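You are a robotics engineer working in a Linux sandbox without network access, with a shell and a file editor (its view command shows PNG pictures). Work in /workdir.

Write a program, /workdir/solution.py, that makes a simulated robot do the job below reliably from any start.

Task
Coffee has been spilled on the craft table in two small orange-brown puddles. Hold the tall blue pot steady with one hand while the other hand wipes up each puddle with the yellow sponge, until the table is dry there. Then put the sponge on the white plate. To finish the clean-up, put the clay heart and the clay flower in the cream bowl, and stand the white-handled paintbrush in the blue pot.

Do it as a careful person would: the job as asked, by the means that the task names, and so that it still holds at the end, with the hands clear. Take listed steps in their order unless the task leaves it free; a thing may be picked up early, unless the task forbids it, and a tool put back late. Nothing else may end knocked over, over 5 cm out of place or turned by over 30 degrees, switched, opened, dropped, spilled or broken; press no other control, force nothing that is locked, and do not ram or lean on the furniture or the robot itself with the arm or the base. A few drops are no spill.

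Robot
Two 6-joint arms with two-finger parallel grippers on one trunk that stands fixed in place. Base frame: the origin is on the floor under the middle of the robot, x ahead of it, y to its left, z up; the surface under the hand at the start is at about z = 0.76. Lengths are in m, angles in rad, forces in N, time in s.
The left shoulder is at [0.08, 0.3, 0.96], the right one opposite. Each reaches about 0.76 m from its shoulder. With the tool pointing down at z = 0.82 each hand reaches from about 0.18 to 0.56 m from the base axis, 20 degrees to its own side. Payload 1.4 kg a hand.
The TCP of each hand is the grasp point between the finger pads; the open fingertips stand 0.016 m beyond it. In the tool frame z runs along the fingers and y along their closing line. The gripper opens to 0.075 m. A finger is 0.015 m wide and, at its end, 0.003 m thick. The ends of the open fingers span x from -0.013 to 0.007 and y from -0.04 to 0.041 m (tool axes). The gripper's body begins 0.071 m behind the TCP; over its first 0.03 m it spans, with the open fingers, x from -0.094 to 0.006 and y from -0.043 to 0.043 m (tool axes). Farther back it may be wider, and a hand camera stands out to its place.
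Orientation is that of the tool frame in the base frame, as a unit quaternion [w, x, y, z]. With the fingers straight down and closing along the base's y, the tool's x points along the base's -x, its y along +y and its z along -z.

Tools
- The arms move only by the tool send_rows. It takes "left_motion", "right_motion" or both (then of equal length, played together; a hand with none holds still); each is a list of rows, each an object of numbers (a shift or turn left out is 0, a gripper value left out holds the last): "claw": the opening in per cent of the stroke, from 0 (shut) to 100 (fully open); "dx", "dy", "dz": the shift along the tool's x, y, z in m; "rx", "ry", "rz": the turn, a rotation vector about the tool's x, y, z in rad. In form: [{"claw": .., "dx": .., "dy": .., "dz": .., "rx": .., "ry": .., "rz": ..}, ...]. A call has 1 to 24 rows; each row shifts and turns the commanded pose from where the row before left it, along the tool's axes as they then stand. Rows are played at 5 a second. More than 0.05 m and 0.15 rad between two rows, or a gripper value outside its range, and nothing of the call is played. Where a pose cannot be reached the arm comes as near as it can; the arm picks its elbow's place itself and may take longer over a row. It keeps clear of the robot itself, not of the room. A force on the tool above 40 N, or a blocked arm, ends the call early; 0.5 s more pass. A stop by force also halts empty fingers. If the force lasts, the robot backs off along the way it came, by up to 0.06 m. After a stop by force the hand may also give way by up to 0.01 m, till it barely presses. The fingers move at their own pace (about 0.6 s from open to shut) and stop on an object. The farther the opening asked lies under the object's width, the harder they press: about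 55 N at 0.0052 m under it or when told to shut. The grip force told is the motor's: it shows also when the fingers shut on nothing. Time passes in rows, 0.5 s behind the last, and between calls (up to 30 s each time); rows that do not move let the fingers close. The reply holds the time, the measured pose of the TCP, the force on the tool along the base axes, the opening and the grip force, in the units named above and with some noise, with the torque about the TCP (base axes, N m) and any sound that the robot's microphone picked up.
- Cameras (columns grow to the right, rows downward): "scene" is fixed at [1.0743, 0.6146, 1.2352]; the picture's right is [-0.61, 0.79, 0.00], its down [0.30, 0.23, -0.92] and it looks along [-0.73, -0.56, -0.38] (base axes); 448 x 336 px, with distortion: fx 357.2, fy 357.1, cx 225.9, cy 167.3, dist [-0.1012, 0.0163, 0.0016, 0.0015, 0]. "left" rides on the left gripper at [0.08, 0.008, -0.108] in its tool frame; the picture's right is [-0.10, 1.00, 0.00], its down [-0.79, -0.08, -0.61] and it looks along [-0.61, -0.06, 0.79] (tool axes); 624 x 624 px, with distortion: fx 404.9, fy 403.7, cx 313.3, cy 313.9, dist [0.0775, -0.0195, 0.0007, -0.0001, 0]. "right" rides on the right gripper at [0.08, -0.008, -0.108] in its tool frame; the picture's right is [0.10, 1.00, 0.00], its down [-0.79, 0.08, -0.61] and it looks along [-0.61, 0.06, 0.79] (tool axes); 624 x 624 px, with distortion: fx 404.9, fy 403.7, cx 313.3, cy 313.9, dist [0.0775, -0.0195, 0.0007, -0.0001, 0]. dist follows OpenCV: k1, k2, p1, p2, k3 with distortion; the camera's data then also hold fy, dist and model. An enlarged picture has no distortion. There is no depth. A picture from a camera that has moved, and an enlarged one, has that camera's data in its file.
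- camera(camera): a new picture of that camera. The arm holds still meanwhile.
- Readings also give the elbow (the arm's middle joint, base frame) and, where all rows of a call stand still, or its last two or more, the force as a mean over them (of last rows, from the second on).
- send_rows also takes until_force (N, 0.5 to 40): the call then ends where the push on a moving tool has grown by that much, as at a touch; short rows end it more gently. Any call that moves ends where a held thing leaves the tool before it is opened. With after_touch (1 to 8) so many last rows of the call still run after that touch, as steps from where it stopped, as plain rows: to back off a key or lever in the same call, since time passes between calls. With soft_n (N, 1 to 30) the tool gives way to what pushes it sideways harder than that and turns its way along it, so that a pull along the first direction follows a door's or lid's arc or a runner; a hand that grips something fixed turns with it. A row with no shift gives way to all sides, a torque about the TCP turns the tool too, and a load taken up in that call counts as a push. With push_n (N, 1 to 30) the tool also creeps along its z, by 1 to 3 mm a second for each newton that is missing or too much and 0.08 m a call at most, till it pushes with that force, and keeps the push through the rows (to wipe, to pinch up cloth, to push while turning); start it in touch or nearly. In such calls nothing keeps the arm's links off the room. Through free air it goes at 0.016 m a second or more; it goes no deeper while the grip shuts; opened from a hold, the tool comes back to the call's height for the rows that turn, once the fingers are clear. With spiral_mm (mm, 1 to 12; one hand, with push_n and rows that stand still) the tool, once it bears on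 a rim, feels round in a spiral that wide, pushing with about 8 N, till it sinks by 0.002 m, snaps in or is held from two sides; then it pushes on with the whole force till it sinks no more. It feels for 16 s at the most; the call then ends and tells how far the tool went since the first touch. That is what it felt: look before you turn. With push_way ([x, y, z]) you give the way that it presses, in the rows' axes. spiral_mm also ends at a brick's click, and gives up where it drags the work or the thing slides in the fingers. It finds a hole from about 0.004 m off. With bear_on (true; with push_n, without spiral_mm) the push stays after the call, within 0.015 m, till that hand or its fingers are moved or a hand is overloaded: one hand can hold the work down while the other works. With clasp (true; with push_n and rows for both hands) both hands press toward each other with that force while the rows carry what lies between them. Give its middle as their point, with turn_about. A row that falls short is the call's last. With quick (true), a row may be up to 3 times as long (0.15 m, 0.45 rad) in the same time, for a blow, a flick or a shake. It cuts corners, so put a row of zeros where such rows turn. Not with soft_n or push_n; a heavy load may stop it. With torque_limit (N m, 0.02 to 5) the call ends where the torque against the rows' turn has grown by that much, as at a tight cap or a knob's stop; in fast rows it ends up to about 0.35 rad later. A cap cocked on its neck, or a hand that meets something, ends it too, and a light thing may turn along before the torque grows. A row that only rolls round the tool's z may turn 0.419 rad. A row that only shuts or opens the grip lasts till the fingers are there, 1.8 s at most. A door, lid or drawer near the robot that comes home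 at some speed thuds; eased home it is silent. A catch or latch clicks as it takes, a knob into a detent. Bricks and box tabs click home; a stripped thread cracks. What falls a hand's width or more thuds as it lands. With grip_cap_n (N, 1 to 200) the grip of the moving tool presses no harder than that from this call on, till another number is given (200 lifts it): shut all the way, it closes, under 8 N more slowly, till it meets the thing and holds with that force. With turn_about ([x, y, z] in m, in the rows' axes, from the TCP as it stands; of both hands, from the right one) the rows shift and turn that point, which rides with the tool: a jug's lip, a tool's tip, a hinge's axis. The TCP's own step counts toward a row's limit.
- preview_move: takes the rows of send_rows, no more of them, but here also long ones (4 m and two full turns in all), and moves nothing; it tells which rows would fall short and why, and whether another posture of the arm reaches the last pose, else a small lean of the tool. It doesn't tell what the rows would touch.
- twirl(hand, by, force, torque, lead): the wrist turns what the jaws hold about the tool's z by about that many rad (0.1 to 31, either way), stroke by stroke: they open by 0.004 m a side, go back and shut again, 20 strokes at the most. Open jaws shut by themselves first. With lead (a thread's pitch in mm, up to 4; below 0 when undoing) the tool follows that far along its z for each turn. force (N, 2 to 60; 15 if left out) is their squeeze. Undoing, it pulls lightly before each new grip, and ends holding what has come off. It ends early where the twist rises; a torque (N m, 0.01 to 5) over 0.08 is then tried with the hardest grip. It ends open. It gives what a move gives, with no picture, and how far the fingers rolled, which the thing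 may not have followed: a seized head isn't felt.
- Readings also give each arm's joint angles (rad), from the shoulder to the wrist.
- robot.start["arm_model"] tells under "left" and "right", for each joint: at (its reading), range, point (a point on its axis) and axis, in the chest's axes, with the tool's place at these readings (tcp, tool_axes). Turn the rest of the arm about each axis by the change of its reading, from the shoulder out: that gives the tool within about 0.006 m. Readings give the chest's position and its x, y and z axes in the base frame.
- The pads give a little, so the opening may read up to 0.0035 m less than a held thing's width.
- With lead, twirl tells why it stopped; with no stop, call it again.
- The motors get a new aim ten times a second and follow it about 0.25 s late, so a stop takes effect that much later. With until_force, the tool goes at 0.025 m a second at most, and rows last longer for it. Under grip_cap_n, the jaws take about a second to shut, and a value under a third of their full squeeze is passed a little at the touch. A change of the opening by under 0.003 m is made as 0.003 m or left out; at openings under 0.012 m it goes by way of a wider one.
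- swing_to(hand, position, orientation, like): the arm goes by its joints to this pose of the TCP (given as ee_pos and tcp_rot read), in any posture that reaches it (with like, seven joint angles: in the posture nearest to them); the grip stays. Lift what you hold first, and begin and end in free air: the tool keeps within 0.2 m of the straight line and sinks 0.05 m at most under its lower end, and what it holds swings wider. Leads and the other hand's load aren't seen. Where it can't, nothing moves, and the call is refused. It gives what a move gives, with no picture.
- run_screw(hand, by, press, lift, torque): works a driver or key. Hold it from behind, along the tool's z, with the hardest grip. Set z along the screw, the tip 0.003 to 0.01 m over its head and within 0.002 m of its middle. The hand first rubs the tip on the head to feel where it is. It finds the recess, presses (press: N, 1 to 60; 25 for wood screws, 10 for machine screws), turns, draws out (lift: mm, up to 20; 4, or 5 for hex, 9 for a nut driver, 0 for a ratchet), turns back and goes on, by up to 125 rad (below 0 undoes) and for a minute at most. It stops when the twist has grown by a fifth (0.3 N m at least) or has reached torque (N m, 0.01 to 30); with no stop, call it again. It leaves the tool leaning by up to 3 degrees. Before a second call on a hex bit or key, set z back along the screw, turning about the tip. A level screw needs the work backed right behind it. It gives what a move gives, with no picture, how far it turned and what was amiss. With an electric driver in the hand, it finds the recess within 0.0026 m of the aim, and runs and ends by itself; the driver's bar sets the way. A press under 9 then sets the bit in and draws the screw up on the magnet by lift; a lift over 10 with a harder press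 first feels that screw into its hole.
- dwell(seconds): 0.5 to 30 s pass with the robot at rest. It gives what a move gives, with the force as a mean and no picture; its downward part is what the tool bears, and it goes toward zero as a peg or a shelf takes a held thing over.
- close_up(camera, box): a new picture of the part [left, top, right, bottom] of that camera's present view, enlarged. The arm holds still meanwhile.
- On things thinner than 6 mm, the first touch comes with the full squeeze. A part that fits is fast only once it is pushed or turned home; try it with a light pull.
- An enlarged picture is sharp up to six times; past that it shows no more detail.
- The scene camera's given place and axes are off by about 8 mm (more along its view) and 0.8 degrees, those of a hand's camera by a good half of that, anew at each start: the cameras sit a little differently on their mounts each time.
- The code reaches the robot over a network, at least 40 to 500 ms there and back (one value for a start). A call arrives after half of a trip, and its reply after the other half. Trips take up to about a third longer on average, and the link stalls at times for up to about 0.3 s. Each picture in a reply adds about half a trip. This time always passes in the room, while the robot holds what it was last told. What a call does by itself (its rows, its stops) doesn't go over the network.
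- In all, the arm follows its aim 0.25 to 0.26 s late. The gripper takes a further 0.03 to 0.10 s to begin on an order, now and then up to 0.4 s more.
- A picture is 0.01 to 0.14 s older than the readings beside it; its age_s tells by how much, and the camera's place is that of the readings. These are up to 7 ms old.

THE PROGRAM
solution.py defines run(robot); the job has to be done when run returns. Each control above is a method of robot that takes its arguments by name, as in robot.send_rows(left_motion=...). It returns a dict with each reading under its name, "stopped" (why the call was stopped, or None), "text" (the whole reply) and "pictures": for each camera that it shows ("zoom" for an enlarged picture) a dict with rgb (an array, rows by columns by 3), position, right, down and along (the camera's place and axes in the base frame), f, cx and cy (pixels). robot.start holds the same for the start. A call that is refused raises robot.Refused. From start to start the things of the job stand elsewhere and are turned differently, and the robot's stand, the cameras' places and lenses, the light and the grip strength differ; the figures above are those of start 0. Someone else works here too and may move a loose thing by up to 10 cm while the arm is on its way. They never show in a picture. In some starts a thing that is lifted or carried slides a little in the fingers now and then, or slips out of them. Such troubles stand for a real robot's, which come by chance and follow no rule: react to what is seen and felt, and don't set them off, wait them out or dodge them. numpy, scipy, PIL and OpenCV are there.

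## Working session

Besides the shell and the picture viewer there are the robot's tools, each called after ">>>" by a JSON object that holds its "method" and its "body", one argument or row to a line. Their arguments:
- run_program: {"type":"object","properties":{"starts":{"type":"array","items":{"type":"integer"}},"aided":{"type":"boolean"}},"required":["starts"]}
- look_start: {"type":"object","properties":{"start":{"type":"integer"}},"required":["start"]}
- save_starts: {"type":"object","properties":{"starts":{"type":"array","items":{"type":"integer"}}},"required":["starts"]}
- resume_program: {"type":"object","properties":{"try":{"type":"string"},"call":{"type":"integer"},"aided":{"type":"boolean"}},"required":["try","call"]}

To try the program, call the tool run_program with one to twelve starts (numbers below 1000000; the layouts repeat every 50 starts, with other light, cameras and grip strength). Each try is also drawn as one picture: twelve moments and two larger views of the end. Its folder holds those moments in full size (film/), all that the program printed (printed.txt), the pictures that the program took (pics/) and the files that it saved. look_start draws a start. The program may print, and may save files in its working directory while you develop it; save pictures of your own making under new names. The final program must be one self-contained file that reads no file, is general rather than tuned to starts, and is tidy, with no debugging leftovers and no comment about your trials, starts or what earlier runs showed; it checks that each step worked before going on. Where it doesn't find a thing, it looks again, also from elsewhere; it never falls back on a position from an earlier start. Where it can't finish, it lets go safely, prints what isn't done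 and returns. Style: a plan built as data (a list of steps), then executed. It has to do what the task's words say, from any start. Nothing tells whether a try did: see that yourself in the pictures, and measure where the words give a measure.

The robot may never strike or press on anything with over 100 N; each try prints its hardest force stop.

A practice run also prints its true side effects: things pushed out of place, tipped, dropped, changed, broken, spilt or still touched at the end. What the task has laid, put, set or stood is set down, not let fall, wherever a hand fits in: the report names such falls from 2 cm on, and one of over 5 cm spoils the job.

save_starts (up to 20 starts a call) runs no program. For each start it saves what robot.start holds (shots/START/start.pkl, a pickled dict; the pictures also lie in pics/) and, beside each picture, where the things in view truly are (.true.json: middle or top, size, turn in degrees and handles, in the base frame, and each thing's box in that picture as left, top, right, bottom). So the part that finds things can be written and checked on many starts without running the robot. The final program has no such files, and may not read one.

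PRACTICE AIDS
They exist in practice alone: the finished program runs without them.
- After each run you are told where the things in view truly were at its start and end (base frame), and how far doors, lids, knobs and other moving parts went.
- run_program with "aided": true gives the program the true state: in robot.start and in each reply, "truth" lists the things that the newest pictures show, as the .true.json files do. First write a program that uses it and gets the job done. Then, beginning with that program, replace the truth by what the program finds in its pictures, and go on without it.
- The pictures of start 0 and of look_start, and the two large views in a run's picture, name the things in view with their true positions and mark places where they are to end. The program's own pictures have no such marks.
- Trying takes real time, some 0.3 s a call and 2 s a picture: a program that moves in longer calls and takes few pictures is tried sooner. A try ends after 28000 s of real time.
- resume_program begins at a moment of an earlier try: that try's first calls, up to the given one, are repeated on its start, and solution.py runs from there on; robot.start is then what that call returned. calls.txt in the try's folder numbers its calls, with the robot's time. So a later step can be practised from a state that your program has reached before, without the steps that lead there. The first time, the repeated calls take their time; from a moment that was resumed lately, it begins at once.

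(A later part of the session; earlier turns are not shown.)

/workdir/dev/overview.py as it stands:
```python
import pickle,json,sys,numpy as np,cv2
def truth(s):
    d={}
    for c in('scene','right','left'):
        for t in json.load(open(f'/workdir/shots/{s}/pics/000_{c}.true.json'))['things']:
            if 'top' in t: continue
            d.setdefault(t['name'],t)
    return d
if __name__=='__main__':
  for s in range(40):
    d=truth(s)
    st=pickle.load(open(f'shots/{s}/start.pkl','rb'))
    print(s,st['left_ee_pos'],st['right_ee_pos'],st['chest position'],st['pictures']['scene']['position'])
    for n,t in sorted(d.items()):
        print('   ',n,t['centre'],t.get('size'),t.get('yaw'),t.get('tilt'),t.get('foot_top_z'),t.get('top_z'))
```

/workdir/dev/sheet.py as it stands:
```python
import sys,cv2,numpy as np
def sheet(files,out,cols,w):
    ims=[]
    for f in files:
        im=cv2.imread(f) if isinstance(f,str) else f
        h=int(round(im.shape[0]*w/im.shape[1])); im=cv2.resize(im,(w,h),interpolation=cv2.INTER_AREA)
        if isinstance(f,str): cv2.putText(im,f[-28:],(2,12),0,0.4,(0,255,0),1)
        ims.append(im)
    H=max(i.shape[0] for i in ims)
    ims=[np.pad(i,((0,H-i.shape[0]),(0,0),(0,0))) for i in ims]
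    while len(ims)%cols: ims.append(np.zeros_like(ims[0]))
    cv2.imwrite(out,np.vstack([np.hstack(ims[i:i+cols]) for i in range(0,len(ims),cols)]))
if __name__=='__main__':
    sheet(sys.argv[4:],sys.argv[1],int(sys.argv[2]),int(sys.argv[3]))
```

View /workdir/out/a.jpg

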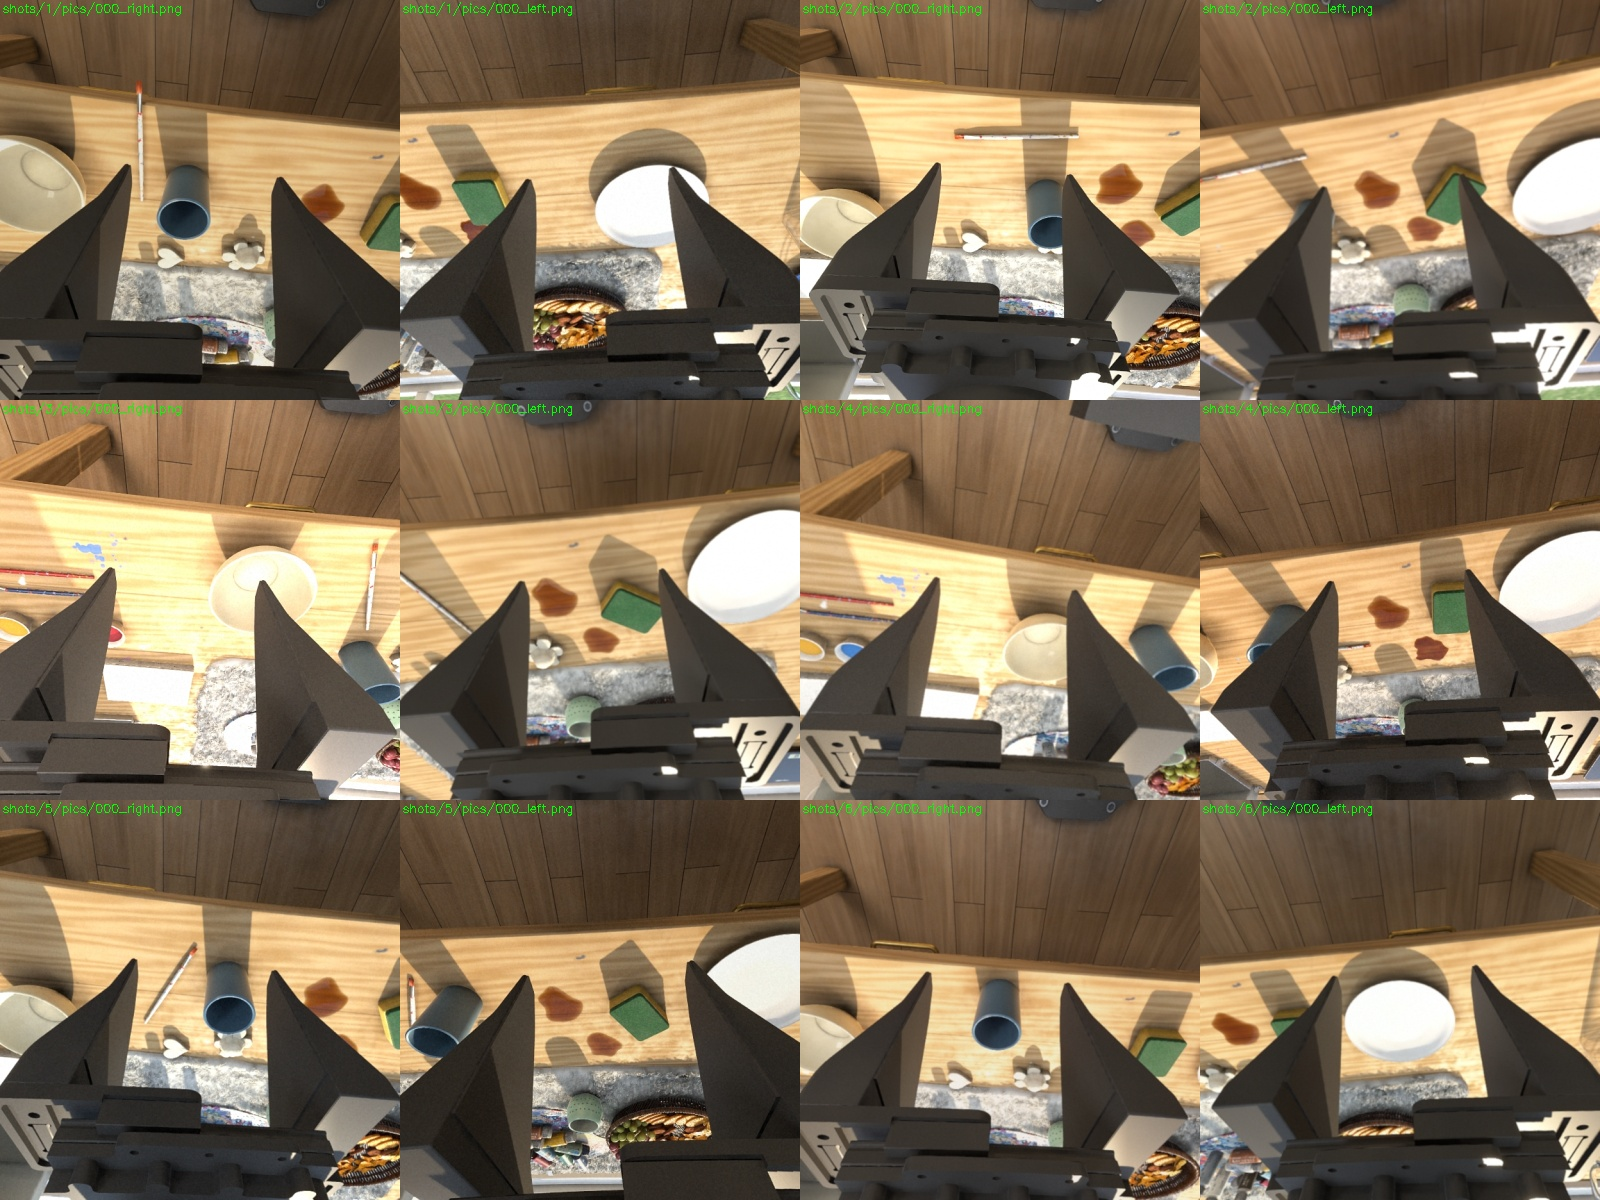

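View /workdir/out/b.jpg

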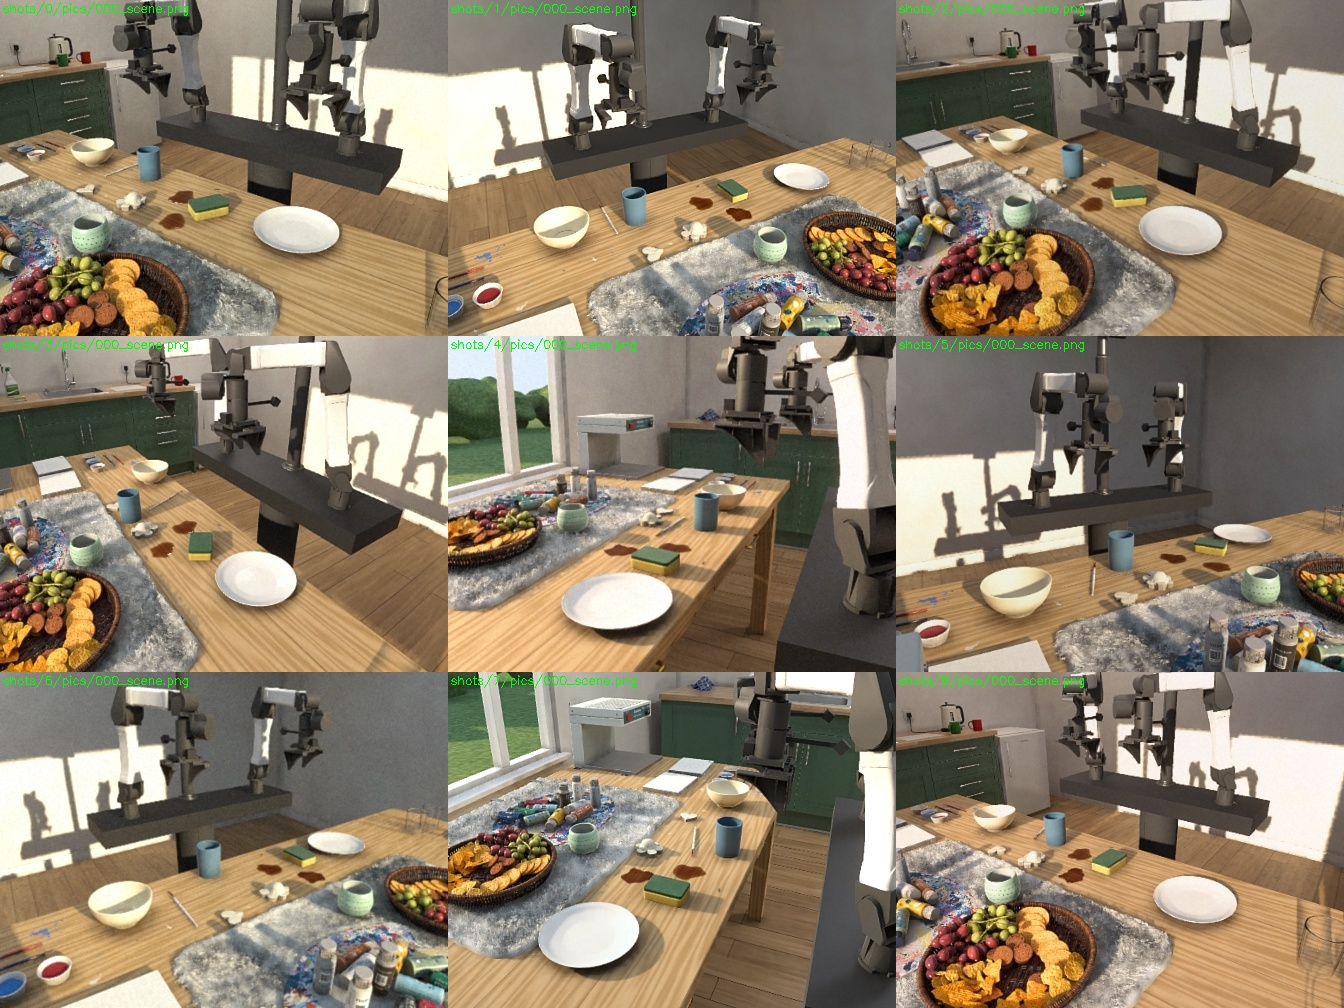

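```bash
cd /workdir; python3 - <<'E'
import pickle,numpy as np
from scipy.spatial.transform import Rotation as R
np.set_printoptions(precision=4,suppress=True,linewidth=170)
for s in range(14):
    st=pickle.load(open(f'shots/{s}/start.pkl','rb'))
    for h in('left','right'):
        p=st['pictures'][h]; q=st[h+'_tcp_rot']; Rt=R.from_quat(q,scalar_first=True).as_matrix()
        print(s,h[0],Rt.T@(p['position']-st[h+'_ee_pos']),Rt.T@p['along'],Rt.T@p['right'],p['f'],p['cx'],p['cy'],p['dist'][:2],p['rgb'].shape[:2])
    p=st['pictures']['scene']; print('    ',p['f'],p['rgb'].shape,p['dist'],p['model'])
E
cat > solution.py <<'E'
import numpy as np, pickle, time
from scipy.spatial.transform import Rotation as R
LOG=[]
def show(tag,r):
    print('==',tag); print(r['text']); print('keys',[k for k in r], list(r['pictures']))
    LOG.append((tag,r))
def brief(tag,r,h='right'):
    print(tag,r.get('time'),r.get(h+'_ee_pos'),r.get(h+'_tcp_rot'),r.get(h+'_wrist_force'),r.get(h+'_grip_width'),r['stopped'],list(r['pictures']))
    LOG.append((tag,r))
def run(robot):
    print([a for a in dir(robot) if not a.startswith('__')])
    LOG.append(('start',robot.start))
    t=time.time()
    r=robot.send_rows(right_motion=[{'dx':-0.02}]*5); show('rows',r); print(time.time()-t)
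    for i in range(3): brief('zero',robot.send_rows(right_motion=[{'dx':0}]*2))
    for i in range(3): brief('small',robot.send_rows(right_motion=[{'dy':0.002}]))
    show('dwell',robot.dwell(seconds=1))
    show('preview',robot.preview_move(right_motion=[{'dx':-0.4}]))
    show('swing',robot.swing_to(hand='right',position=[0.57,-0.13,0.87],orientation=[0,0,1,0]))
    show('cam',robot.camera(camera='right'))
    show('zoom',robot.close_up(camera='right',box=[200,200,424,424]))
    brief('zoom',robot.close_up(camera='scene',box=[60,60,260,220]))
    brief('swing',robot.swing_to(hand='right',position=[0.61,-0.275,0.84],orientation=[0,0,1,0]))
    brief('cam',robot.camera(camera='right'))
    brief('swing',robot.swing_to(hand='right',position=[0.45,-0.32,0.92],orientation=[0,0,1,0]))
    brief('cam',robot.camera(camera='right'))
    brief('shut',robot.send_rows(right_motion=[{'claw':0}]))
    brief('cam',robot.camera(camera='right'))
    pickle.dump(LOG,open('log.pkl','wb'))
E
```

```text
0 l [ 0.0801  0.0082 -0.1084] [-0.6073 -0.0603  0.7921] [-0.0977  0.9952  0.0009] 404.9 313.3 313.9 [ 0.0775 -0.0195] (624, 624)
0 r [ 0.0808 -0.0079 -0.1077] [-0.6078  0.061   0.7918] [ 0.099   0.9951 -0.0007] 404.9 313.3 313.9 [ 0.0775 -0.0195] (624, 624)
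     357.2 (336, 448, 3) [-0.1012  0.0163  0.0016  0.0015  0.    ] radial
1 l [ 0.0798  0.0081 -0.1081] [-0.61   -0.0592  0.7902] [-0.0977  0.9953 -0.0009] 404.9 313.3 313.9 [ 0.0775 -0.0195] (624, 624)
1 r [ 0.0808 -0.0076 -0.1075] [-0.6112  0.0604  0.7891] [ 0.0978  0.9952 -0.0004] 404.9 313.3 313.9 [ 0.0775 -0.0195] (624, 624)
     333.1 (336, 448, 3) [-0.1012  0.0163  0.0016  0.0015  0.    ] radial
2 l [ 0.0798  0.0083 -0.1083] [-0.6102 -0.0585  0.7901] [-0.0977  0.9952 -0.0018] 404.9 313.3 313.9 [ 0.0775 -0.0195] (624, 624)
2 r [ 0.0782 -0.0074 -0.1041] [-0.609   0.0611  0.7908] [ 0.0973  0.9952 -0.0019] 404.9 313.3 313.9 [ 0.0775 -0.0195] (624, 624)
     331.5 (336, 448, 3) [-0.1012  0.0163  0.0016  0.0015  0.    ] radial
3 l [ 0.0796  0.0077 -0.1081] [-0.6085 -0.0598  0.7913] [-0.0971  0.9953  0.0004] 404.9 313.3 313.9 [ 0.0775 -0.0195] (624, 624)
3 r [ 0.0794 -0.0068 -0.1074] [-0.6098  0.0591  0.7903] [0.0973 0.9952 0.0005] 404.9 313.3 313.9 [ 0.0775 -0.0195] (624, 624)
     311.7 (336, 448, 3) [-0.1012  0.0163  0.0016  0.0015  0.    ] radial
4 l [ 0.0801  0.0079 -0.108 ] [-0.6088 -0.0587  0.7911] [-0.0956  0.9954  0.0002] 404.9 313.3 313.9 [ 0.0775 -0.0195] (624, 624)
4 r [ 0.0801 -0.0086 -0.1075] [-0.6082  0.0621  0.7914] [ 0.099   0.995  -0.0019] 404.9 313.3 313.9 [ 0.0775 -0.0195] (624, 624)
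     388.6 (336, 448, 3) [-0.1012  0.0163  0.0016  0.0015  0.    ] radial
5 l [ 0.0799  0.0083 -0.1079] [-0.6103 -0.0607  0.7898] [-0.0984  0.9951  0.0005] 404.9 313.3 313.9 [ 0.0775 -0.0195] (624, 624)
5 r [ 0.0811 -0.0076 -0.1073] [-0.6122  0.0601  0.7884] [0.0976 0.9952 0.    ] 404.9 313.3 313.9 [ 0.0775 -0.0195] (624, 624)
     345.5 (336, 448, 3) [-0.1012  0.0163  0.0016  0.0015  0.    ] radial
6 l [ 0.08    0.0078 -0.1082] [-0.6098 -0.0591  0.7903] [-0.098   0.9951 -0.0013] 404.9 313.3 313.9 [ 0.0775 -0.0195] (624, 624)
6 r [ 0.0803 -0.0088 -0.1079] [-0.6104  0.0602  0.7898] [ 0.098   0.9952 -0.0003] 404.9 313.3 313.9 [ 0.0775 -0.0195] (624, 624)
     340.8 (336, 448, 3) [-0.1012  0.0163  0.0016  0.0015  0.    ] radial
7 l [ 0.08    0.008  -0.1078] [-0.6105 -0.0592  0.7898] [-0.0958  0.9954  0.0006] 404.9 313.3 313.9 [ 0.0775 -0.0195] (624, 624)
7 r [ 0.081  -0.0078 -0.1077] [-0.6101  0.0592  0.7901] [0.0979 0.9952 0.001 ] 404.9 313.3 313.9 [ 0.0775 -0.0195] (624, 624)
     408.0 (336, 448, 3) [-0.1012  0.0163  0.0016  0.0015  0.    ] radial
8 l [ 0.08    0.0072 -0.1081] [-0.6095 -0.0595  0.7906] [-0.0956  0.9954  0.0011] 404.9 313.3 313.9 [ 0.0775 -0.0195] (624, 624)
8 r [ 0.0791 -0.0084 -0.1077] [-0.608   0.0595  0.7917] [0.0987 0.9951 0.0011] 404.9 313.3 313.9 [ 0.0775 -0.0195] (624, 624)
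     345.8 (336, 448, 3) [-0.1012  0.0163  0.0016  0.0015  0.    ] radial
9 l [ 0.0801  0.0074 -0.1078] [-0.6083 -0.0588  0.7916] [-0.097   0.9953 -0.0005] 404.9 313.3 313.9 [ 0.0775 -0.0195] (624, 624)
9 r [ 0.079  -0.0086 -0.1074] [-0.607   0.0604  0.7925] [ 0.0981  0.9952 -0.0007] 404.9 313.3 313.9 [ 0.0775 -0.0195] (624, 624)
     343.2 (336, 448, 3) [-0.1012  0.0163  0.0016  0.0015  0.    ] radial
10 l [ 0.0798  0.0079 -0.1078] [-0.6088 -0.0594  0.791 ] [-0.0962  0.9954  0.0006] 404.9 313.3 313.9 [ 0.0775 -0.0195] (624, 624)
10 r [ 0.0805 -0.0075 -0.1076] [-0.6084  0.0594  0.7914] [0.0972 0.9952 0.    ] 404.9 313.3 313.9 [ 0.0775 -0.0195] (624, 624)
     394.0 (336, 448, 3) [-0.1012  0.0163  0.0016  0.0015  0.    ] radial
11 l [ 0.0799  0.0083 -0.1081] [-0.6093 -0.0605  0.7907] [-0.098   0.9952  0.0006] 404.9 313.3 313.9 [ 0.0775 -0.0195] (624, 624)
11 r [ 0.081  -0.0078 -0.1076] [-0.6088  0.0602  0.791 ] [ 0.097   0.9952 -0.0011] 404.9 313.3 313.9 [ 0.0775 -0.0195] (624, 624)
     358.8 (336, 448, 3) [-0.1012  0.0163  0.0016  0.0015  0.    ] radial
12 l [ 0.0793  0.0079 -0.108 ] [-0.6084 -0.061   0.7912] [-0.0974  0.9952  0.0019] 404.9 313.3 313.9 [ 0.0775 -0.0195] (624, 624)
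12 r [ 0.0795 -0.0071 -0.1077] [-0.6102  0.0585  0.79  ] [0.0974 0.9953 0.0014] 404.9 313.3 313.9 [ 0.0775 -0.0195] (624, 624)
     383.5 (336, 448, 3) [-0.1012  0.0163  0.0016  0.0015  0.    ] radial
13 l [ 0.0792  0.008  -0.1081] [-0.6073 -0.0599  0.7921] [-0.0969  0.9953  0.0009] 404.9 313.3 313.9 [ 0.0775 -0.0195] (624, 624)
13 r [ 0.0808 -0.007  -0.1073] [-0.6088  0.0604  0.7911] [ 0.0983  0.9952 -0.0006] 404.9 313.3 313.9 [ 0.0775 -0.0195] (624, 624)
     333.4 (336, 448, 3) [-0.1012  0.0163  0.0016  0.0015  0.    ] radial
```

>>> {"method": "run_program", "body": {
  "starts": [0],
  "aided": true
}}

```text
start 0: the program crashed; ended at 10 s after 10 calls; force stops 0; side effects: none; picture: runs/003_start0/film.png
truly, at the start (base frame, m): brush pot middle [0.402, -0.208, 0.808], turned 84.0 degrees; sponge middle [0.461, 0.083, 0.776]; side plate middle [0.417, 0.313, 0.77], turned 26.0 degrees; clay heart middle [0.59, -0.275, 0.766], turned 180.0 degrees; cereal bowl middle [0.439, -0.463, 0.794], turned -68.0 degrees; clay flower middle [0.556, -0.115, 0.777], turned -118.0 degrees; flat paintbrush middle [0.397, -0.325, 0.764], turned 177.0 degrees; brush pot top [0.402, -0.208, 0.764], turned 84.0 degrees
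truly, at the end (base frame, m): brush pot middle [0.402, -0.208, 0.808], turned 84.0 degrees; sponge middle [0.461, 0.083, 0.776]; side plate middle [0.417, 0.313, 0.77], turned 26.0 degrees; clay heart middle [0.59, -0.275, 0.766], turned 180.0 degrees; cereal bowl middle [0.439, -0.463, 0.794], turned -68.0 degrees; clay flower middle [0.556, -0.115, 0.777], turned -118.0 degrees; flat paintbrush middle [0.397, -0.325, 0.764], turned 177.0 degrees; brush pot top [0.402, -0.208, 0.764], turned 84.0 degrees
l 5.7 [0.3783, -0.2425, 1.0196] [0.016, 0.002, 1.0, 0.002] [-4.1, 0.1, -2.8] 0.0751 None []
small 6.5 [0.3792, -0.2413, 1.0199] [0.017, 0.002, 1.0, 0.002] [-6.7, -1.6, -3.7] 0.0751 None []
small 7.4 [0.3792, -0.2397, 1.0197] [0.017, 0.001, 1.0, 0.002] [-2.2, -1.7, -1.4] 0.0751 None []
== dwell
time: 9.1
left_ee_pos: [0.3063, 0.3027, 1.0203]
left_tcp_rot: [0.002, -0.001, 1.0, 0.004]
left_wrist_force: [0.2, 0.8, -0.5]
left_mean force: [-0.12, -0.15, 0.06]
left_ft_torque: [-0.01, 0.02, 0.0]
left_grip_width: 0.0751
left_finger_force: 0.0
left_joint angles: [-0.005, 0.077, 0.0, 1.585, 1.477, 1.578, -0.003]
left_elbow: [0.0998, 0.3001, 1.2231]
right_ee_pos: [0.3793, -0.2397, 1.0197]
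right_tcp_rot: [0.017, 0.001, 1.0, 0.002]
right_wrist_force: [-1.7, -1.0, -1.8]
right_mean force: [-2.15, -1.22, -1.32]
right_ft_torque: [0.03, -0.13, 0.03]
right_grip_width: 0.0751
right_finger_force: 0.0
right_joint angles: [0.166, 0.363, 0.0, 1.23, 1.515, 1.573, 0.168]
right_elbow: [0.1719, -0.2809, 1.207]
chest position: [0.0001, 0.0, 0.9601]
chest axes: [[1.0, 0.0, 0.0], [0.0, 1.0, 0.0], [0.0, 0.0, 1.0]]
keys ['stopped', 'text', 'time', 'left_ee_pos', 'left_tcp_rot', 'left_wrist_force', 'left_mean force', 'left_ft_torque', 'left_grip_width', 'left_finger_force', 'left_joint angles', 'left_elbow', 'right_ee_pos', 'right_tcp_rot', 'right_wrist_force', 'right_mean force', 'right_ft_torque', 'right_grip_width', 'right_finger_force', 'right_joint angles', 'right_elbow', 'chest position', 'chest axes', 'truth', 'pictures'] []
== preview
right hand would fall short: row 1 (row 1: joint 4 at its end (1 is at the shoulder); short by 0.391 m and 0.0 rad; no clear posture reaches the last pose from here)
keys ['stopped', 'text', 'right hand would fall short', 'truth', 'pictures'] []
Traceback (most recent call last):
  File "solution.py", line 19, in run
    show('swing',robot.swing_to(hand='right',position=[0.57,-0.13,0.87],orientation=[0,0,1,0]))
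                 ~~~~~~~~~~~~~~^^^^^^^^^^^^^^^^^^^^^^^^^^^^^^^^^^^^^^^^^^^^^^^^^^^^^^^^^^^^^^^
Refused: it found no way there; nothing moved
```

```bash
cd /workdir; ls runs/003_start0 runs/003_start0/*; head -45 runs/003_start0/printed.txt | cut -c1-400; cat runs/003_start0/calls.txt | cut -c1-200
```

```text
runs/003_start0/calls.txt
runs/003_start0/film.png
runs/003_start0/printed.txt
runs/003_start0/solution.py

runs/003_start0:
calls.txt
film
film.png
pics
printed.txt
solution.py

runs/003_start0/film:
00_0s.png
01_0s.png
02_0s.png
03_6s.png
04_6s.png
05_6s.png
06_6s.png
07_6s.png
08_6s.png
09_10s.png
10_10s.png
11_10s.png

runs/003_start0/pics:
000_left.json
000_left.png
000_right.json
000_right.png
000_scene.json
000_scene.png
['Refused', '_answer', '_n', 'start']
== rows
time: 1.4
left_ee_pos: [0.3063, 0.3027, 1.0202]
left_tcp_rot: [0.002, -0.001, 1.0, 0.004]
left_wrist_force: [0.3, -0.4, 0.7]
left_ft_torque: [0.0, 0.01, 0.0]
left_grip_width: 0.0751
left_finger_force: 0.1
left_joint angles: [-0.005, 0.077, 0.0, 1.587, 1.477, 1.578, -0.003]
left_elbow: [0.0998, 0.3001, 1.2231]
right_ee_pos: [0.3775, -0.2435, 1.02]
right_tcp_rot: [0.016, 0.003, 1.0, 0.002]
right_wrist_force: [-5.0, 0.2, -3.1]
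right_ft_torque: [0.04, -0.15, 0.0]
right_grip_width: 0.0751
right_finger_force: 0.0
right_joint angles: [0.155, 0.356, 0.0, 1.239, 1.515, 1.573, 0.161]
right_elbow: [0.1709, -0.283, 1.2071]
right hand out of reach, approached as far as the arm can: row 4 (row 4: joint 4 at its end (1 is at the shoulder); short by 0.017 m and 0.0 rad)
right joints allow a turn about the tool's z of: [1.92, -2.269]
chest position: [0.0001, 0.0, 0.9601]
chest axes: [[1.0, 0.0, 0.0], [0.0, 1.0, 0.0], [0.0, 0.0, 1.0]]
keys ['stopped', 'text', 'time', 'left_ee_pos', 'left_tcp_rot', 'left_wrist_force', 'left_ft_torque', 'left_grip_width', 'left_finger_force', 'left_joint angles', 'left_elbow', 'right_ee_pos', 'right_tcp_rot', 'right_wrist_force', 'right_ft_torque', 'right_grip_width', 'right_finger_force', 'right_joint angles', 'right_elbow', 'right hand out of reach, approached as far as the arm can', "right joi
1.64512038230896
zero 2.6 [0.3776, -0.2435, 1.02] [0.016, 0.003, 1.0, 0.002] [-4.8, 0.1, -3.1] 0.0751 None []
zero 3.6 [0.3777, -0.2435, 1.02] [0.016, 0.003, 1.0, 0.002] [-5.1, 0.1, -2.9] 0.0751 None []
zero 4.8 [0.3777, -0.2435, 1.02] [0.016, 0.003, 1.0, 0.002] [-5.2, -0.2, -2.7] 0.0751 None []
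small 5.7 [0.3783, -0.2425, 1.0196] [0.016, 0.002, 1.0, 0.002] [-4.1, 0.1, -2.8] 0.0751 None []
small 6.5 [0.3792, -0.2413, 1.0199] [0.017, 0.002, 1.0, 0.002] [-6.7, -1.6, -3.7] 0.0751 None []
small 7.4 [0.3792, -0.2397, 1.0197] [0.017, 0.001, 1.0, 0.002] [-2.2, -1.7, -1.4] 0.0751 None []
== dwell
time: 9.1
left_ee_pos: [0.3063, 0.3027, 1.0203]
left_tcp_rot: [0.002, -0.001, 1.0, 0.004]
left_wrist_force: [0.2, 0.8, -0.5]
left_mean force: [-0.12, -0.15, 0.06]
left_ft_torque: [-0.01, 0.02, 0.0]
left_grip_width: 0.0751
left_finger_force: 0.0
left_joint angles: [-0.005, 0.077, 0.0, 1.585, 1.477, 1.578, -0.003]
left_elbow: [0.0998, 0.3001, 1.2231]
right_ee_pos: [0.3793, -0.2397, 1.0197]
right_tcp_rot: [0.017, 0.001, 1.0, 0.002]
right_wrist_force: [-1.7, -1.0, -1.8]
1 1.4 s send_rows
2 2.6 s send_rows
3 3.6 s send_rows
4 4.8 s send_rows
5 5.7 s send_rows
6 6.5 s send_rows
7 7.4 s send_rows
8 9.1 s dwell
9 9.3 s preview_move
```

```bash
cd /workdir; cat > dev/layouts.py <<'E'
import sys; sys.path.insert(0,'/workdir/dev')
from overview import *
from sheet import sheet
ims=[]
S=290
def P(x,y): return (int((0.55-y)*S),int((0.78-x)*S))
for s in range(40):
    d=truth(s); im=np.full((int(0.55*S),int(1.2*S),3),255,np.uint8)
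    for n,r,c in(('brush pot',.036,(255,0,0)),('cereal bowl',.075,(0,150,200)),('side plate',.1,(150,150,150)),('clay heart',.028,(0,0,255)),('clay flower',.04,(255,0,255))):
        cv2.circle(im,P(*d[n]['centre'][:2]),int(r*S),c,1,cv2.LINE_AA)
    cv2.polylines(im,[np.array([P(*c[:2]) for c in d['sponge']['corners']])],True,(0,150,0),1,cv2.LINE_AA)
    b=d['flat paintbrush']; a=np.radians(b['yaw']); u=np.array([np.cos(a),np.sin(a)])*.093; c=np.array(b['centre'][:2])
    cv2.line(im,P(*(c-u)),P(*(c+u)),(0,0,0),1,cv2.LINE_AA); cv2.circle(im,P(*(c+u)),2,(0,100,255),-1)
    for x in(.4,.6): cv2.line(im,P(x,.55),P(x,.52),(0,0,0))
    for y in(.3,-.3): cv2.line(im,P(.23,y),P(.26,y),(0,0,0))
    cv2.putText(im,f"{s} {d['clay heart']['centre'][:2]} {d['clay heart']['yaw']}",(2,12),0,.4,(0,0,0)); cv2.rectangle(im,(0,0),(im.shape[1]-1,im.shape[0]-1),(0,0,0))
    ims.append(im)
sheet(ims,'/workdir/out/a.png',5,ims[0].shape[1])
E
python3 dev/layouts.py
```

```text
(no output)
```

View /workdir/out/a.png

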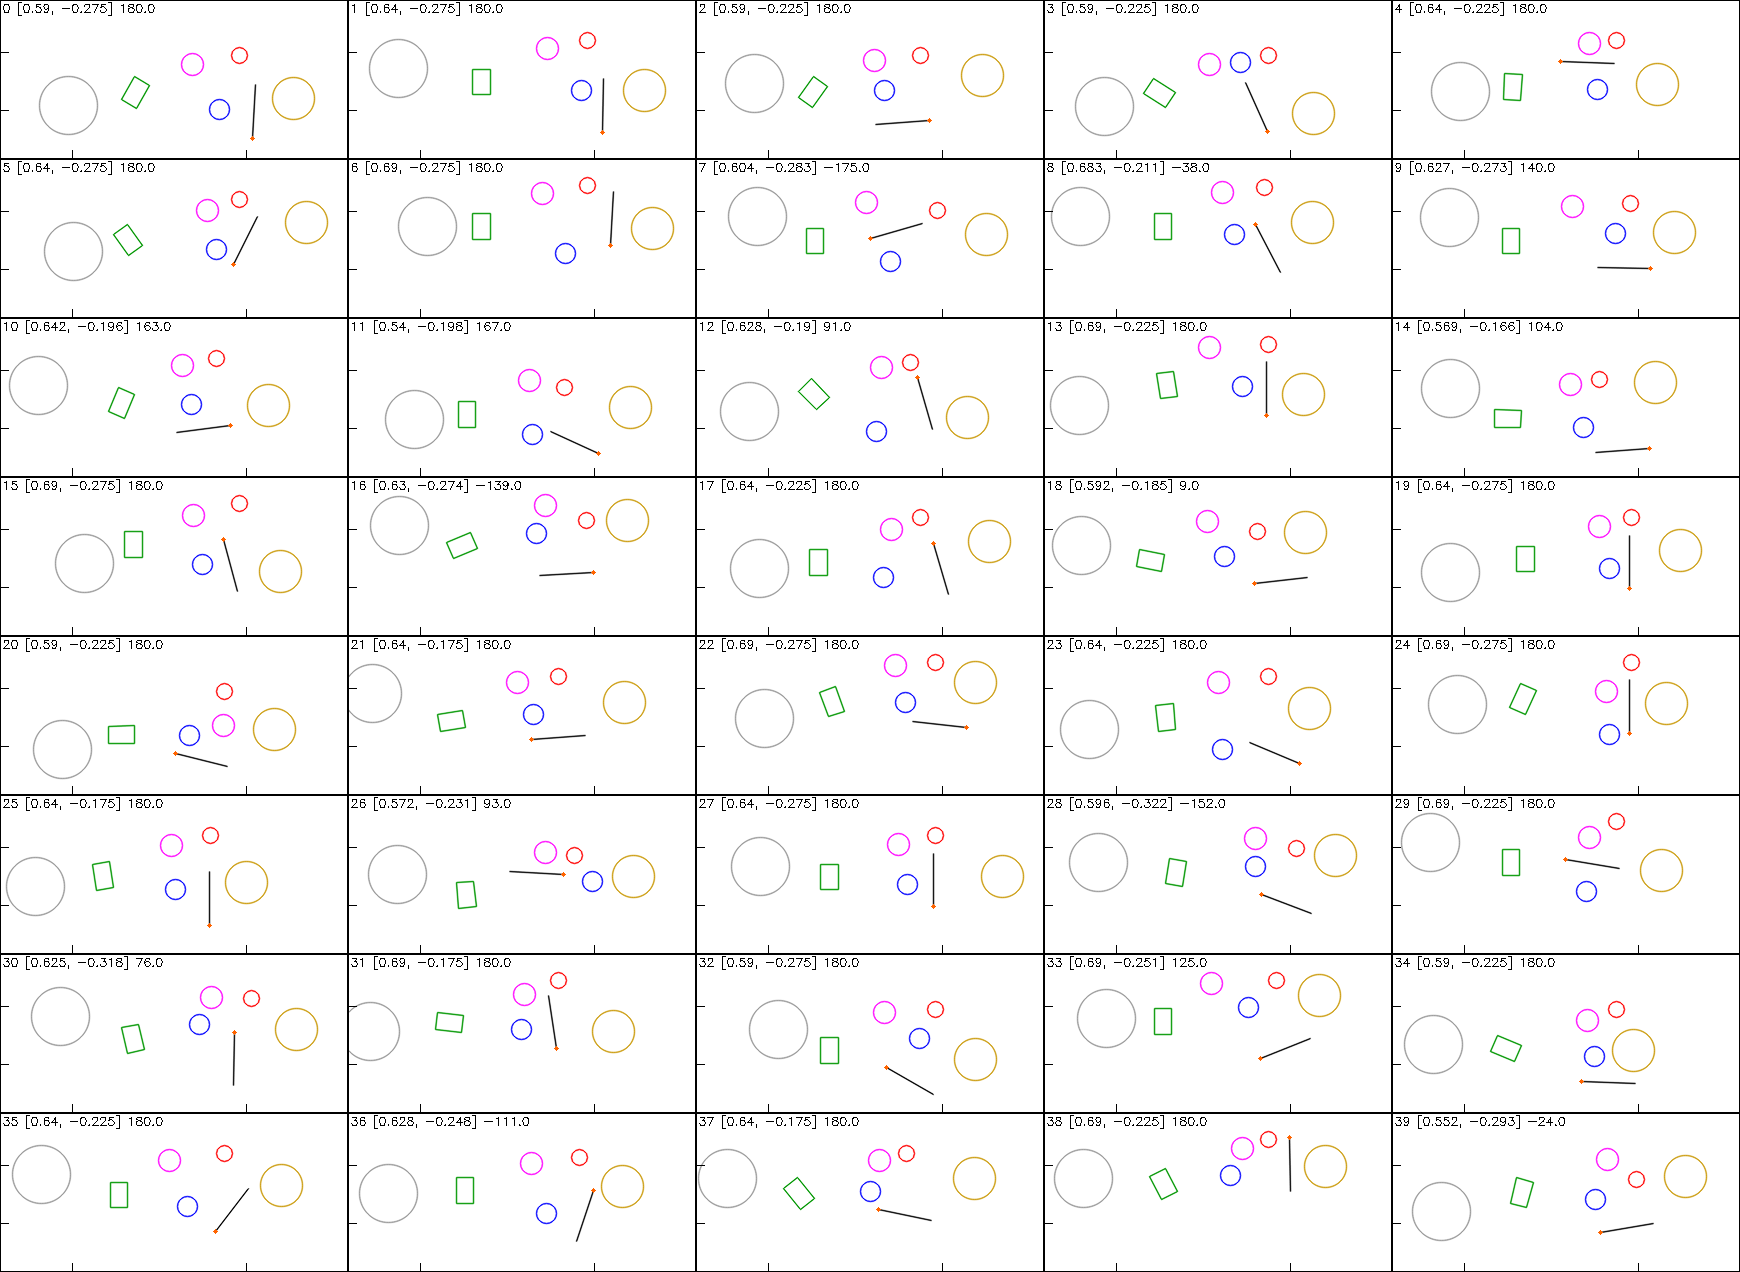

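```bash
cd /workdir; cat > dev/kin0.py <<'E'
import pickle,numpy as np
from scipy.spatial.transform import Rotation as R
np.set_printoptions(precision=4,suppress=True,linewidth=170)
for s in (0,1,2,3):
  st=pickle.load(open(f'shots/{s}/start.pkl','rb'))
  for h in('left','right'):
    m=st['arm_model'][h]
    q0=np.array([0,0,0,np.pi/2,0,np.pi/2,0])
    Rm=np.eye(3);t=np.zeros(3); pts=[];ax=[]
    for i in range(7):
        if i==2: continue
        a=np.array(m['axis'][i]);a/=np.linalg.norm(a);p=np.array(m['point'][i])
        pts.append(Rm@p+t);ax.append(Rm@a)
        Ri=R.from_rotvec(a*(q0[i]-m['at'][i])).as_matrix()
        t=t+Rm@(p-Ri@p);Rm=Rm@Ri
    if s==0: print(h);print(np.c_[pts,ax]);print(Rm@np.array(m['tool_axes']).T)
    print(Rm@m['tcp']+t, pts[0], np.array(m['at'])-st[h+'_joint angles'], np.array(m['tcp'])+[0,0,.96]-st[h+'_ee_pos'])
E
python3 dev/kin0.py
```

```text
left
[[ 0.06    0.3    -0.0409  0.      0.     -1.    ]
 [ 0.08    0.3     0.     -0.0001  1.      0.    ]
 [ 0.08    0.3     0.264  -0.0001  1.     -0.    ]
 [ 0.325   0.3     0.3241 -0.0001  1.     -0.    ]
 [ 0.399   0.3001  0.3636 -0.0001 -0.      1.    ]
 [ 0.4343  0.3     0.3241 -1.     -0.0001 -0.0001]]
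[[ 0.0001 -0.0001  1.    ]
 [-0.0001  1.      0.0001]
 [-1.     -0.      0.0001]]
[0.5654 0.3    0.2801] [ 0.06    0.3    -0.0409] [ 0.0003 -0.0011  0.     -0.0012  0.0001  0.0003  0.    ] [-0.0002  0.0001  0.0001]
right
[[ 0.06   -0.3    -0.0409  0.      0.      1.    ]
 [ 0.08   -0.3    -0.     -0.      1.      0.    ]
 [ 0.08   -0.3     0.264  -0.      1.     -0.    ]
 [ 0.325  -0.3     0.3241 -0.      1.     -0.    ]
 [ 0.399  -0.3     0.3635  0.0001 -0.     -1.    ]
 [ 0.4343 -0.3     0.324   1.      0.0001  0.0001]]
[[ 0.0001 -0.      1.    ]
 [-0.      1.      0.0001]
 [-1.      0.      0.0001]]
[ 0.5653 -0.3     0.28  ] [ 0.06   -0.3    -0.0409] [-0.0002  0.0005  0.     -0.0002  0.0007 -0.0012  0.0008] [0.0002 0.0001 0.0001]
[0.5653 0.3    0.2801] [ 0.06    0.3    -0.0409] [ 0.0006 -0.0007  0.     -0.0003 -0.0008  0.0009 -0.0012] [-0.0001  0.0001  0.    ]
[ 0.5653 -0.2999  0.2799] [ 0.06   -0.3    -0.0409] [-0.0001  0.0001  0.     -0.0007  0.0001 -0.0012  0.001 ] [0.0002 0.0003 0.0001]
[0.5653 0.3    0.2799] [ 0.06    0.3    -0.0409] [ 0.0008  0.      0.      0.0004 -0.     -0.0001  0.0007] [0.     0.0002 0.0001]
[ 0.5653 -0.3     0.28  ] [ 0.06   -0.3    -0.0409] [-0.     -0.0002  0.      0.0009 -0.     -0.0011 -0.0007] [-0.0001  0.0001  0.    ]
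[0.5653 0.3    0.2801] [ 0.06    0.3    -0.0409] [ 0.0009 -0.001   0.      0.0003 -0.0006  0.0007 -0.0001] [-0.0001  0.0001  0.0001]
[ 0.5653 -0.3001  0.2801] [ 0.06   -0.3    -0.0409] [-0.0002  0.0003  0.      0.0006 -0.0006  0.001  -0.0009] [0.0001 0.0002 0.    ]
```

```bash
cd /workdir; cat > dev/base.py <<'E'
import numpy as np, pickle, time, cv2
from scipy.spatial.transform import Rotation as Rot
np.set_printoptions(precision=4,suppress=True,linewidth=170)
SIDE={'left':1,'right':-1}
L1,L2,A2=0.264,np.hypot(.245,.06),np.arctan2(.06,.245)
R0=np.array([[0,0,1.],[0,1,0],[-1,0,0]]); OFF=np.array([.044,0,.1663])
DOWN=np.diag([-1.,1,-1])
LO=np.array([-2.58,-1.536,.035,-1.536,.035,-2.059]);HI=np.array([2.58,2.059,3.054,1.536,3.106,2.059])
def rx(a): return Rot.from_rotvec([a,0,0]).as_matrix()
def ry(a): return Rot.from_rotvec([0,a,0]).as_matrix()
def rz(a): return Rot.from_rotvec([0,0,a]).as_matrix()
def canon(h,j):
    q=np.array(j,float)[[0,1,3,4,5,6]]
    if h=='left': q[0]*=-1;q[5]*=-1;q[4]=np.pi-q[4]
    return q
def fk(h,q):
    a=q[1]+q[2]-np.pi/2; phi=a+q[3]
    w=np.array([.02,0,0])+ry(q[1])@[0,0,L1]+ry(a)@[.245,0,.06]+ry(phi)@[.074,0,0]
    R=rz(q[0])@ry(phi)@rz(np.pi/2-q[4])@rx(q[5])@R0
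    return np.array([.06,.3*SIDE[h],.96])+rz(q[0])@w+R@OFF,R
def ik(h,p,R):
    w=p-R@OFF-[.06,.3*SIDE[h],.96]; q1=np.arctan2(w[1],w[0]); M=rz(-q1)@R@R0.T
    b=np.arcsin(np.clip(M[1,0],-1,1)); phi=np.arctan2(-M[2,0],M[0,0]); c=np.arctan2(-M[1,2],M[1,1])
    r=np.hypot(w[0],w[1])-.02-.074*np.cos(phi); z=w[2]+.074*np.sin(phi); d=np.hypot(r,z)
    k=(d*d-L1*L1-L2*L2)/(2*L1*L2)
    if abs(k)>1: return None
    e=np.arccos(k); q2=np.arctan2(r,z)-np.arctan2(L2*np.sin(e),L1+L2*k); q3=e+A2
    q=np.array([q1,q2,q3,phi-(q2+q3-np.pi/2),np.pi/2-b,c])
    return q if (q>LO+.03).all() and (q<HI-.03).all() else None
def ori(yaw,tilt,roll=0): return rz(np.radians(yaw))@ry(-np.radians(tilt))@DOWN@rz(np.radians(roll))
def meas(r,h): return np.array(r[h+'_ee_pos']),Rot.from_quat(r[h+'_tcp_rot'],scalar_first=True).as_matrix()
class Dev:
    def __init__(s,robot):
        s.r=robot; s.last=robot.start; s.cmd={h:meas(s.last,h) for h in SIDE}; s.log=[('start',robot.start,dict(s.cmd))]
    def note(s,tag,r,h):
        if h+'_ee_pos' in r:
            s.last=r; p,R=meas(r,h); c,C=s.cmd[h]
            print(tag,r['time'],p,'err mm',np.round((p-c)*1e3,1),'deg',np.round(np.degrees(Rot.from_matrix(R@C.T).as_rotvec()),1),'F',r[h+'_wrist_force'],r[h+'_grip_width'],r[h+'_finger_force'],r['stopped'],[(k,v) for k,v in r.items() if not k.startswith(('left_','right_','chest','truth','pictures','text','time','stopped')) and 'allow' not in k])
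        s.log.append((tag,r,dict(s.cmd))); return r
    def play(s,h,poses,tag='move',claw=None,**kw):
        for i in range(0,len(poses),24):
            rows=[];p0,C=s.cmd[h]
            for p,R in poses[i:i+24]:
                d=C.T@(p-p0);w=Rot.from_matrix(C.T@R).as_rotvec()
                rows.append(dict(zip('dx dy dz rx ry rz'.split(),map(float,[*d,*w])))); p0,C=p,R
                if claw is not None: rows[-1]['claw']=claw
            r=s.r.send_rows(**{h+'_motion':rows},**kw); s.cmd[h]=(p0,C); s.note(tag,r,h)
            if r['stopped']: break
        return r
    def joint(s,h,p,R,**kw):
        p=np.array(p,float); q1=ik(h,p,R)
        if q1 is None: print('UNREACHABLE',p); return None
        q0=ik(h,*s.cmd[h])
        if q0 is None: q0=canon(h,s.last[h+'_joint angles'])
        n=max(2,int(np.abs(q1-q0).sum()/.12)+2)
        return s.play(h,[fk(h,q0+(q1-q0)*t) for t in np.linspace(0,1,n+1)[1:]],**kw)
    def line(s,h,p,R=None,step=.02,**kw):
        p=np.array(p,float);p0,C=s.cmd[h];R=C if R is None else R;w=Rot.from_matrix(C.T@R).as_rotvec()
        n=max(1,int(np.ceil(max(np.linalg.norm(p-p0)/step,np.linalg.norm(w)/.1))))
        return s.play(h,[(p0+(p-p0)*t,C@Rot.from_rotvec(w*t).as_matrix()) for t in np.linspace(0,1,n+1)[1:]],**kw)
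    def claw(s,h,c,**kw): return s.note('claw',s.r.send_rows(**{h+'_motion':[{'claw':c}]},**kw),h)
    def cam(s,c,tag='cam'):
        r=s.r.camera(camera=c); s.log.append((tag,{**s.last,**r},dict(s.cmd))); return r
    def zoom(s,c,box,tag='zoom'):
        r=s.r.close_up(camera=c,box=[int(b) for b in box]); s.log.append((tag,{**s.last,**r},dict(s.cmd))); return r
    def zoom_at(s,p,half):
        c=s.r.start['pictures'].get('scene') or s.cam('scene')['pictures']['scene']; d=np.array(p)-c['position']; z=d@c['along']; u=c['cx']+c['f']*(d@c['right'])/z; v=c['cy']+c['f']*(d@c['down'])/z; k=half*c['f']/z
        return s.zoom('scene',[max(0,u-k),max(0,v-k),min(448,u+k),min(336,v+k)])
    def save(s): pickle.dump(s.log,open('log.pkl','wb'))
E
cat > dev/e2.py <<'E'
def run(robot):
    d=Dev(robot); h='right'
    try:
        print(robot.camera(camera='scene')['text'])
        for p,o in [([.54,-.13,.86],(18,30)),([.575,-.275,.81],(0,25)),([.45,-.32,.92],(0,10)),([.40,-.32,.80],(0,0))]:
            p0=d.cmd[h][0]
            if p0[2]<.9: d.line(h,[p0[0]-.04,p0[1],.92])
            d.joint(h,[p[0]-.04,p[1],.93],ori(*o)); d.joint(h,p,ori(*o)); d.cam(h)
        d.claw(h,0); d.cam(h); d.claw(h,50); d.cam(h); d.claw(h,100)
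        d.line(h,[.36,-.32,.98])
        r=d.zoom_at([.556,-.115,.777],.1); print(r['text'],{k:(v.shape if k=='rgb' else v) for k,v in r['pictures']['zoom'].items()})
        h='left'
        for yaw in (22,112,-68):
            d.joint(h,[.42,.33,.86],ori(yaw,0)); d.zoom_at([.42,.33,1.0],.2)
        d.zoom_at([.28,.3,1.05],.33)
    finally: d.save()
E
cat dev/base.py dev/e2.py > solution.py
```

```text
(no output)
```

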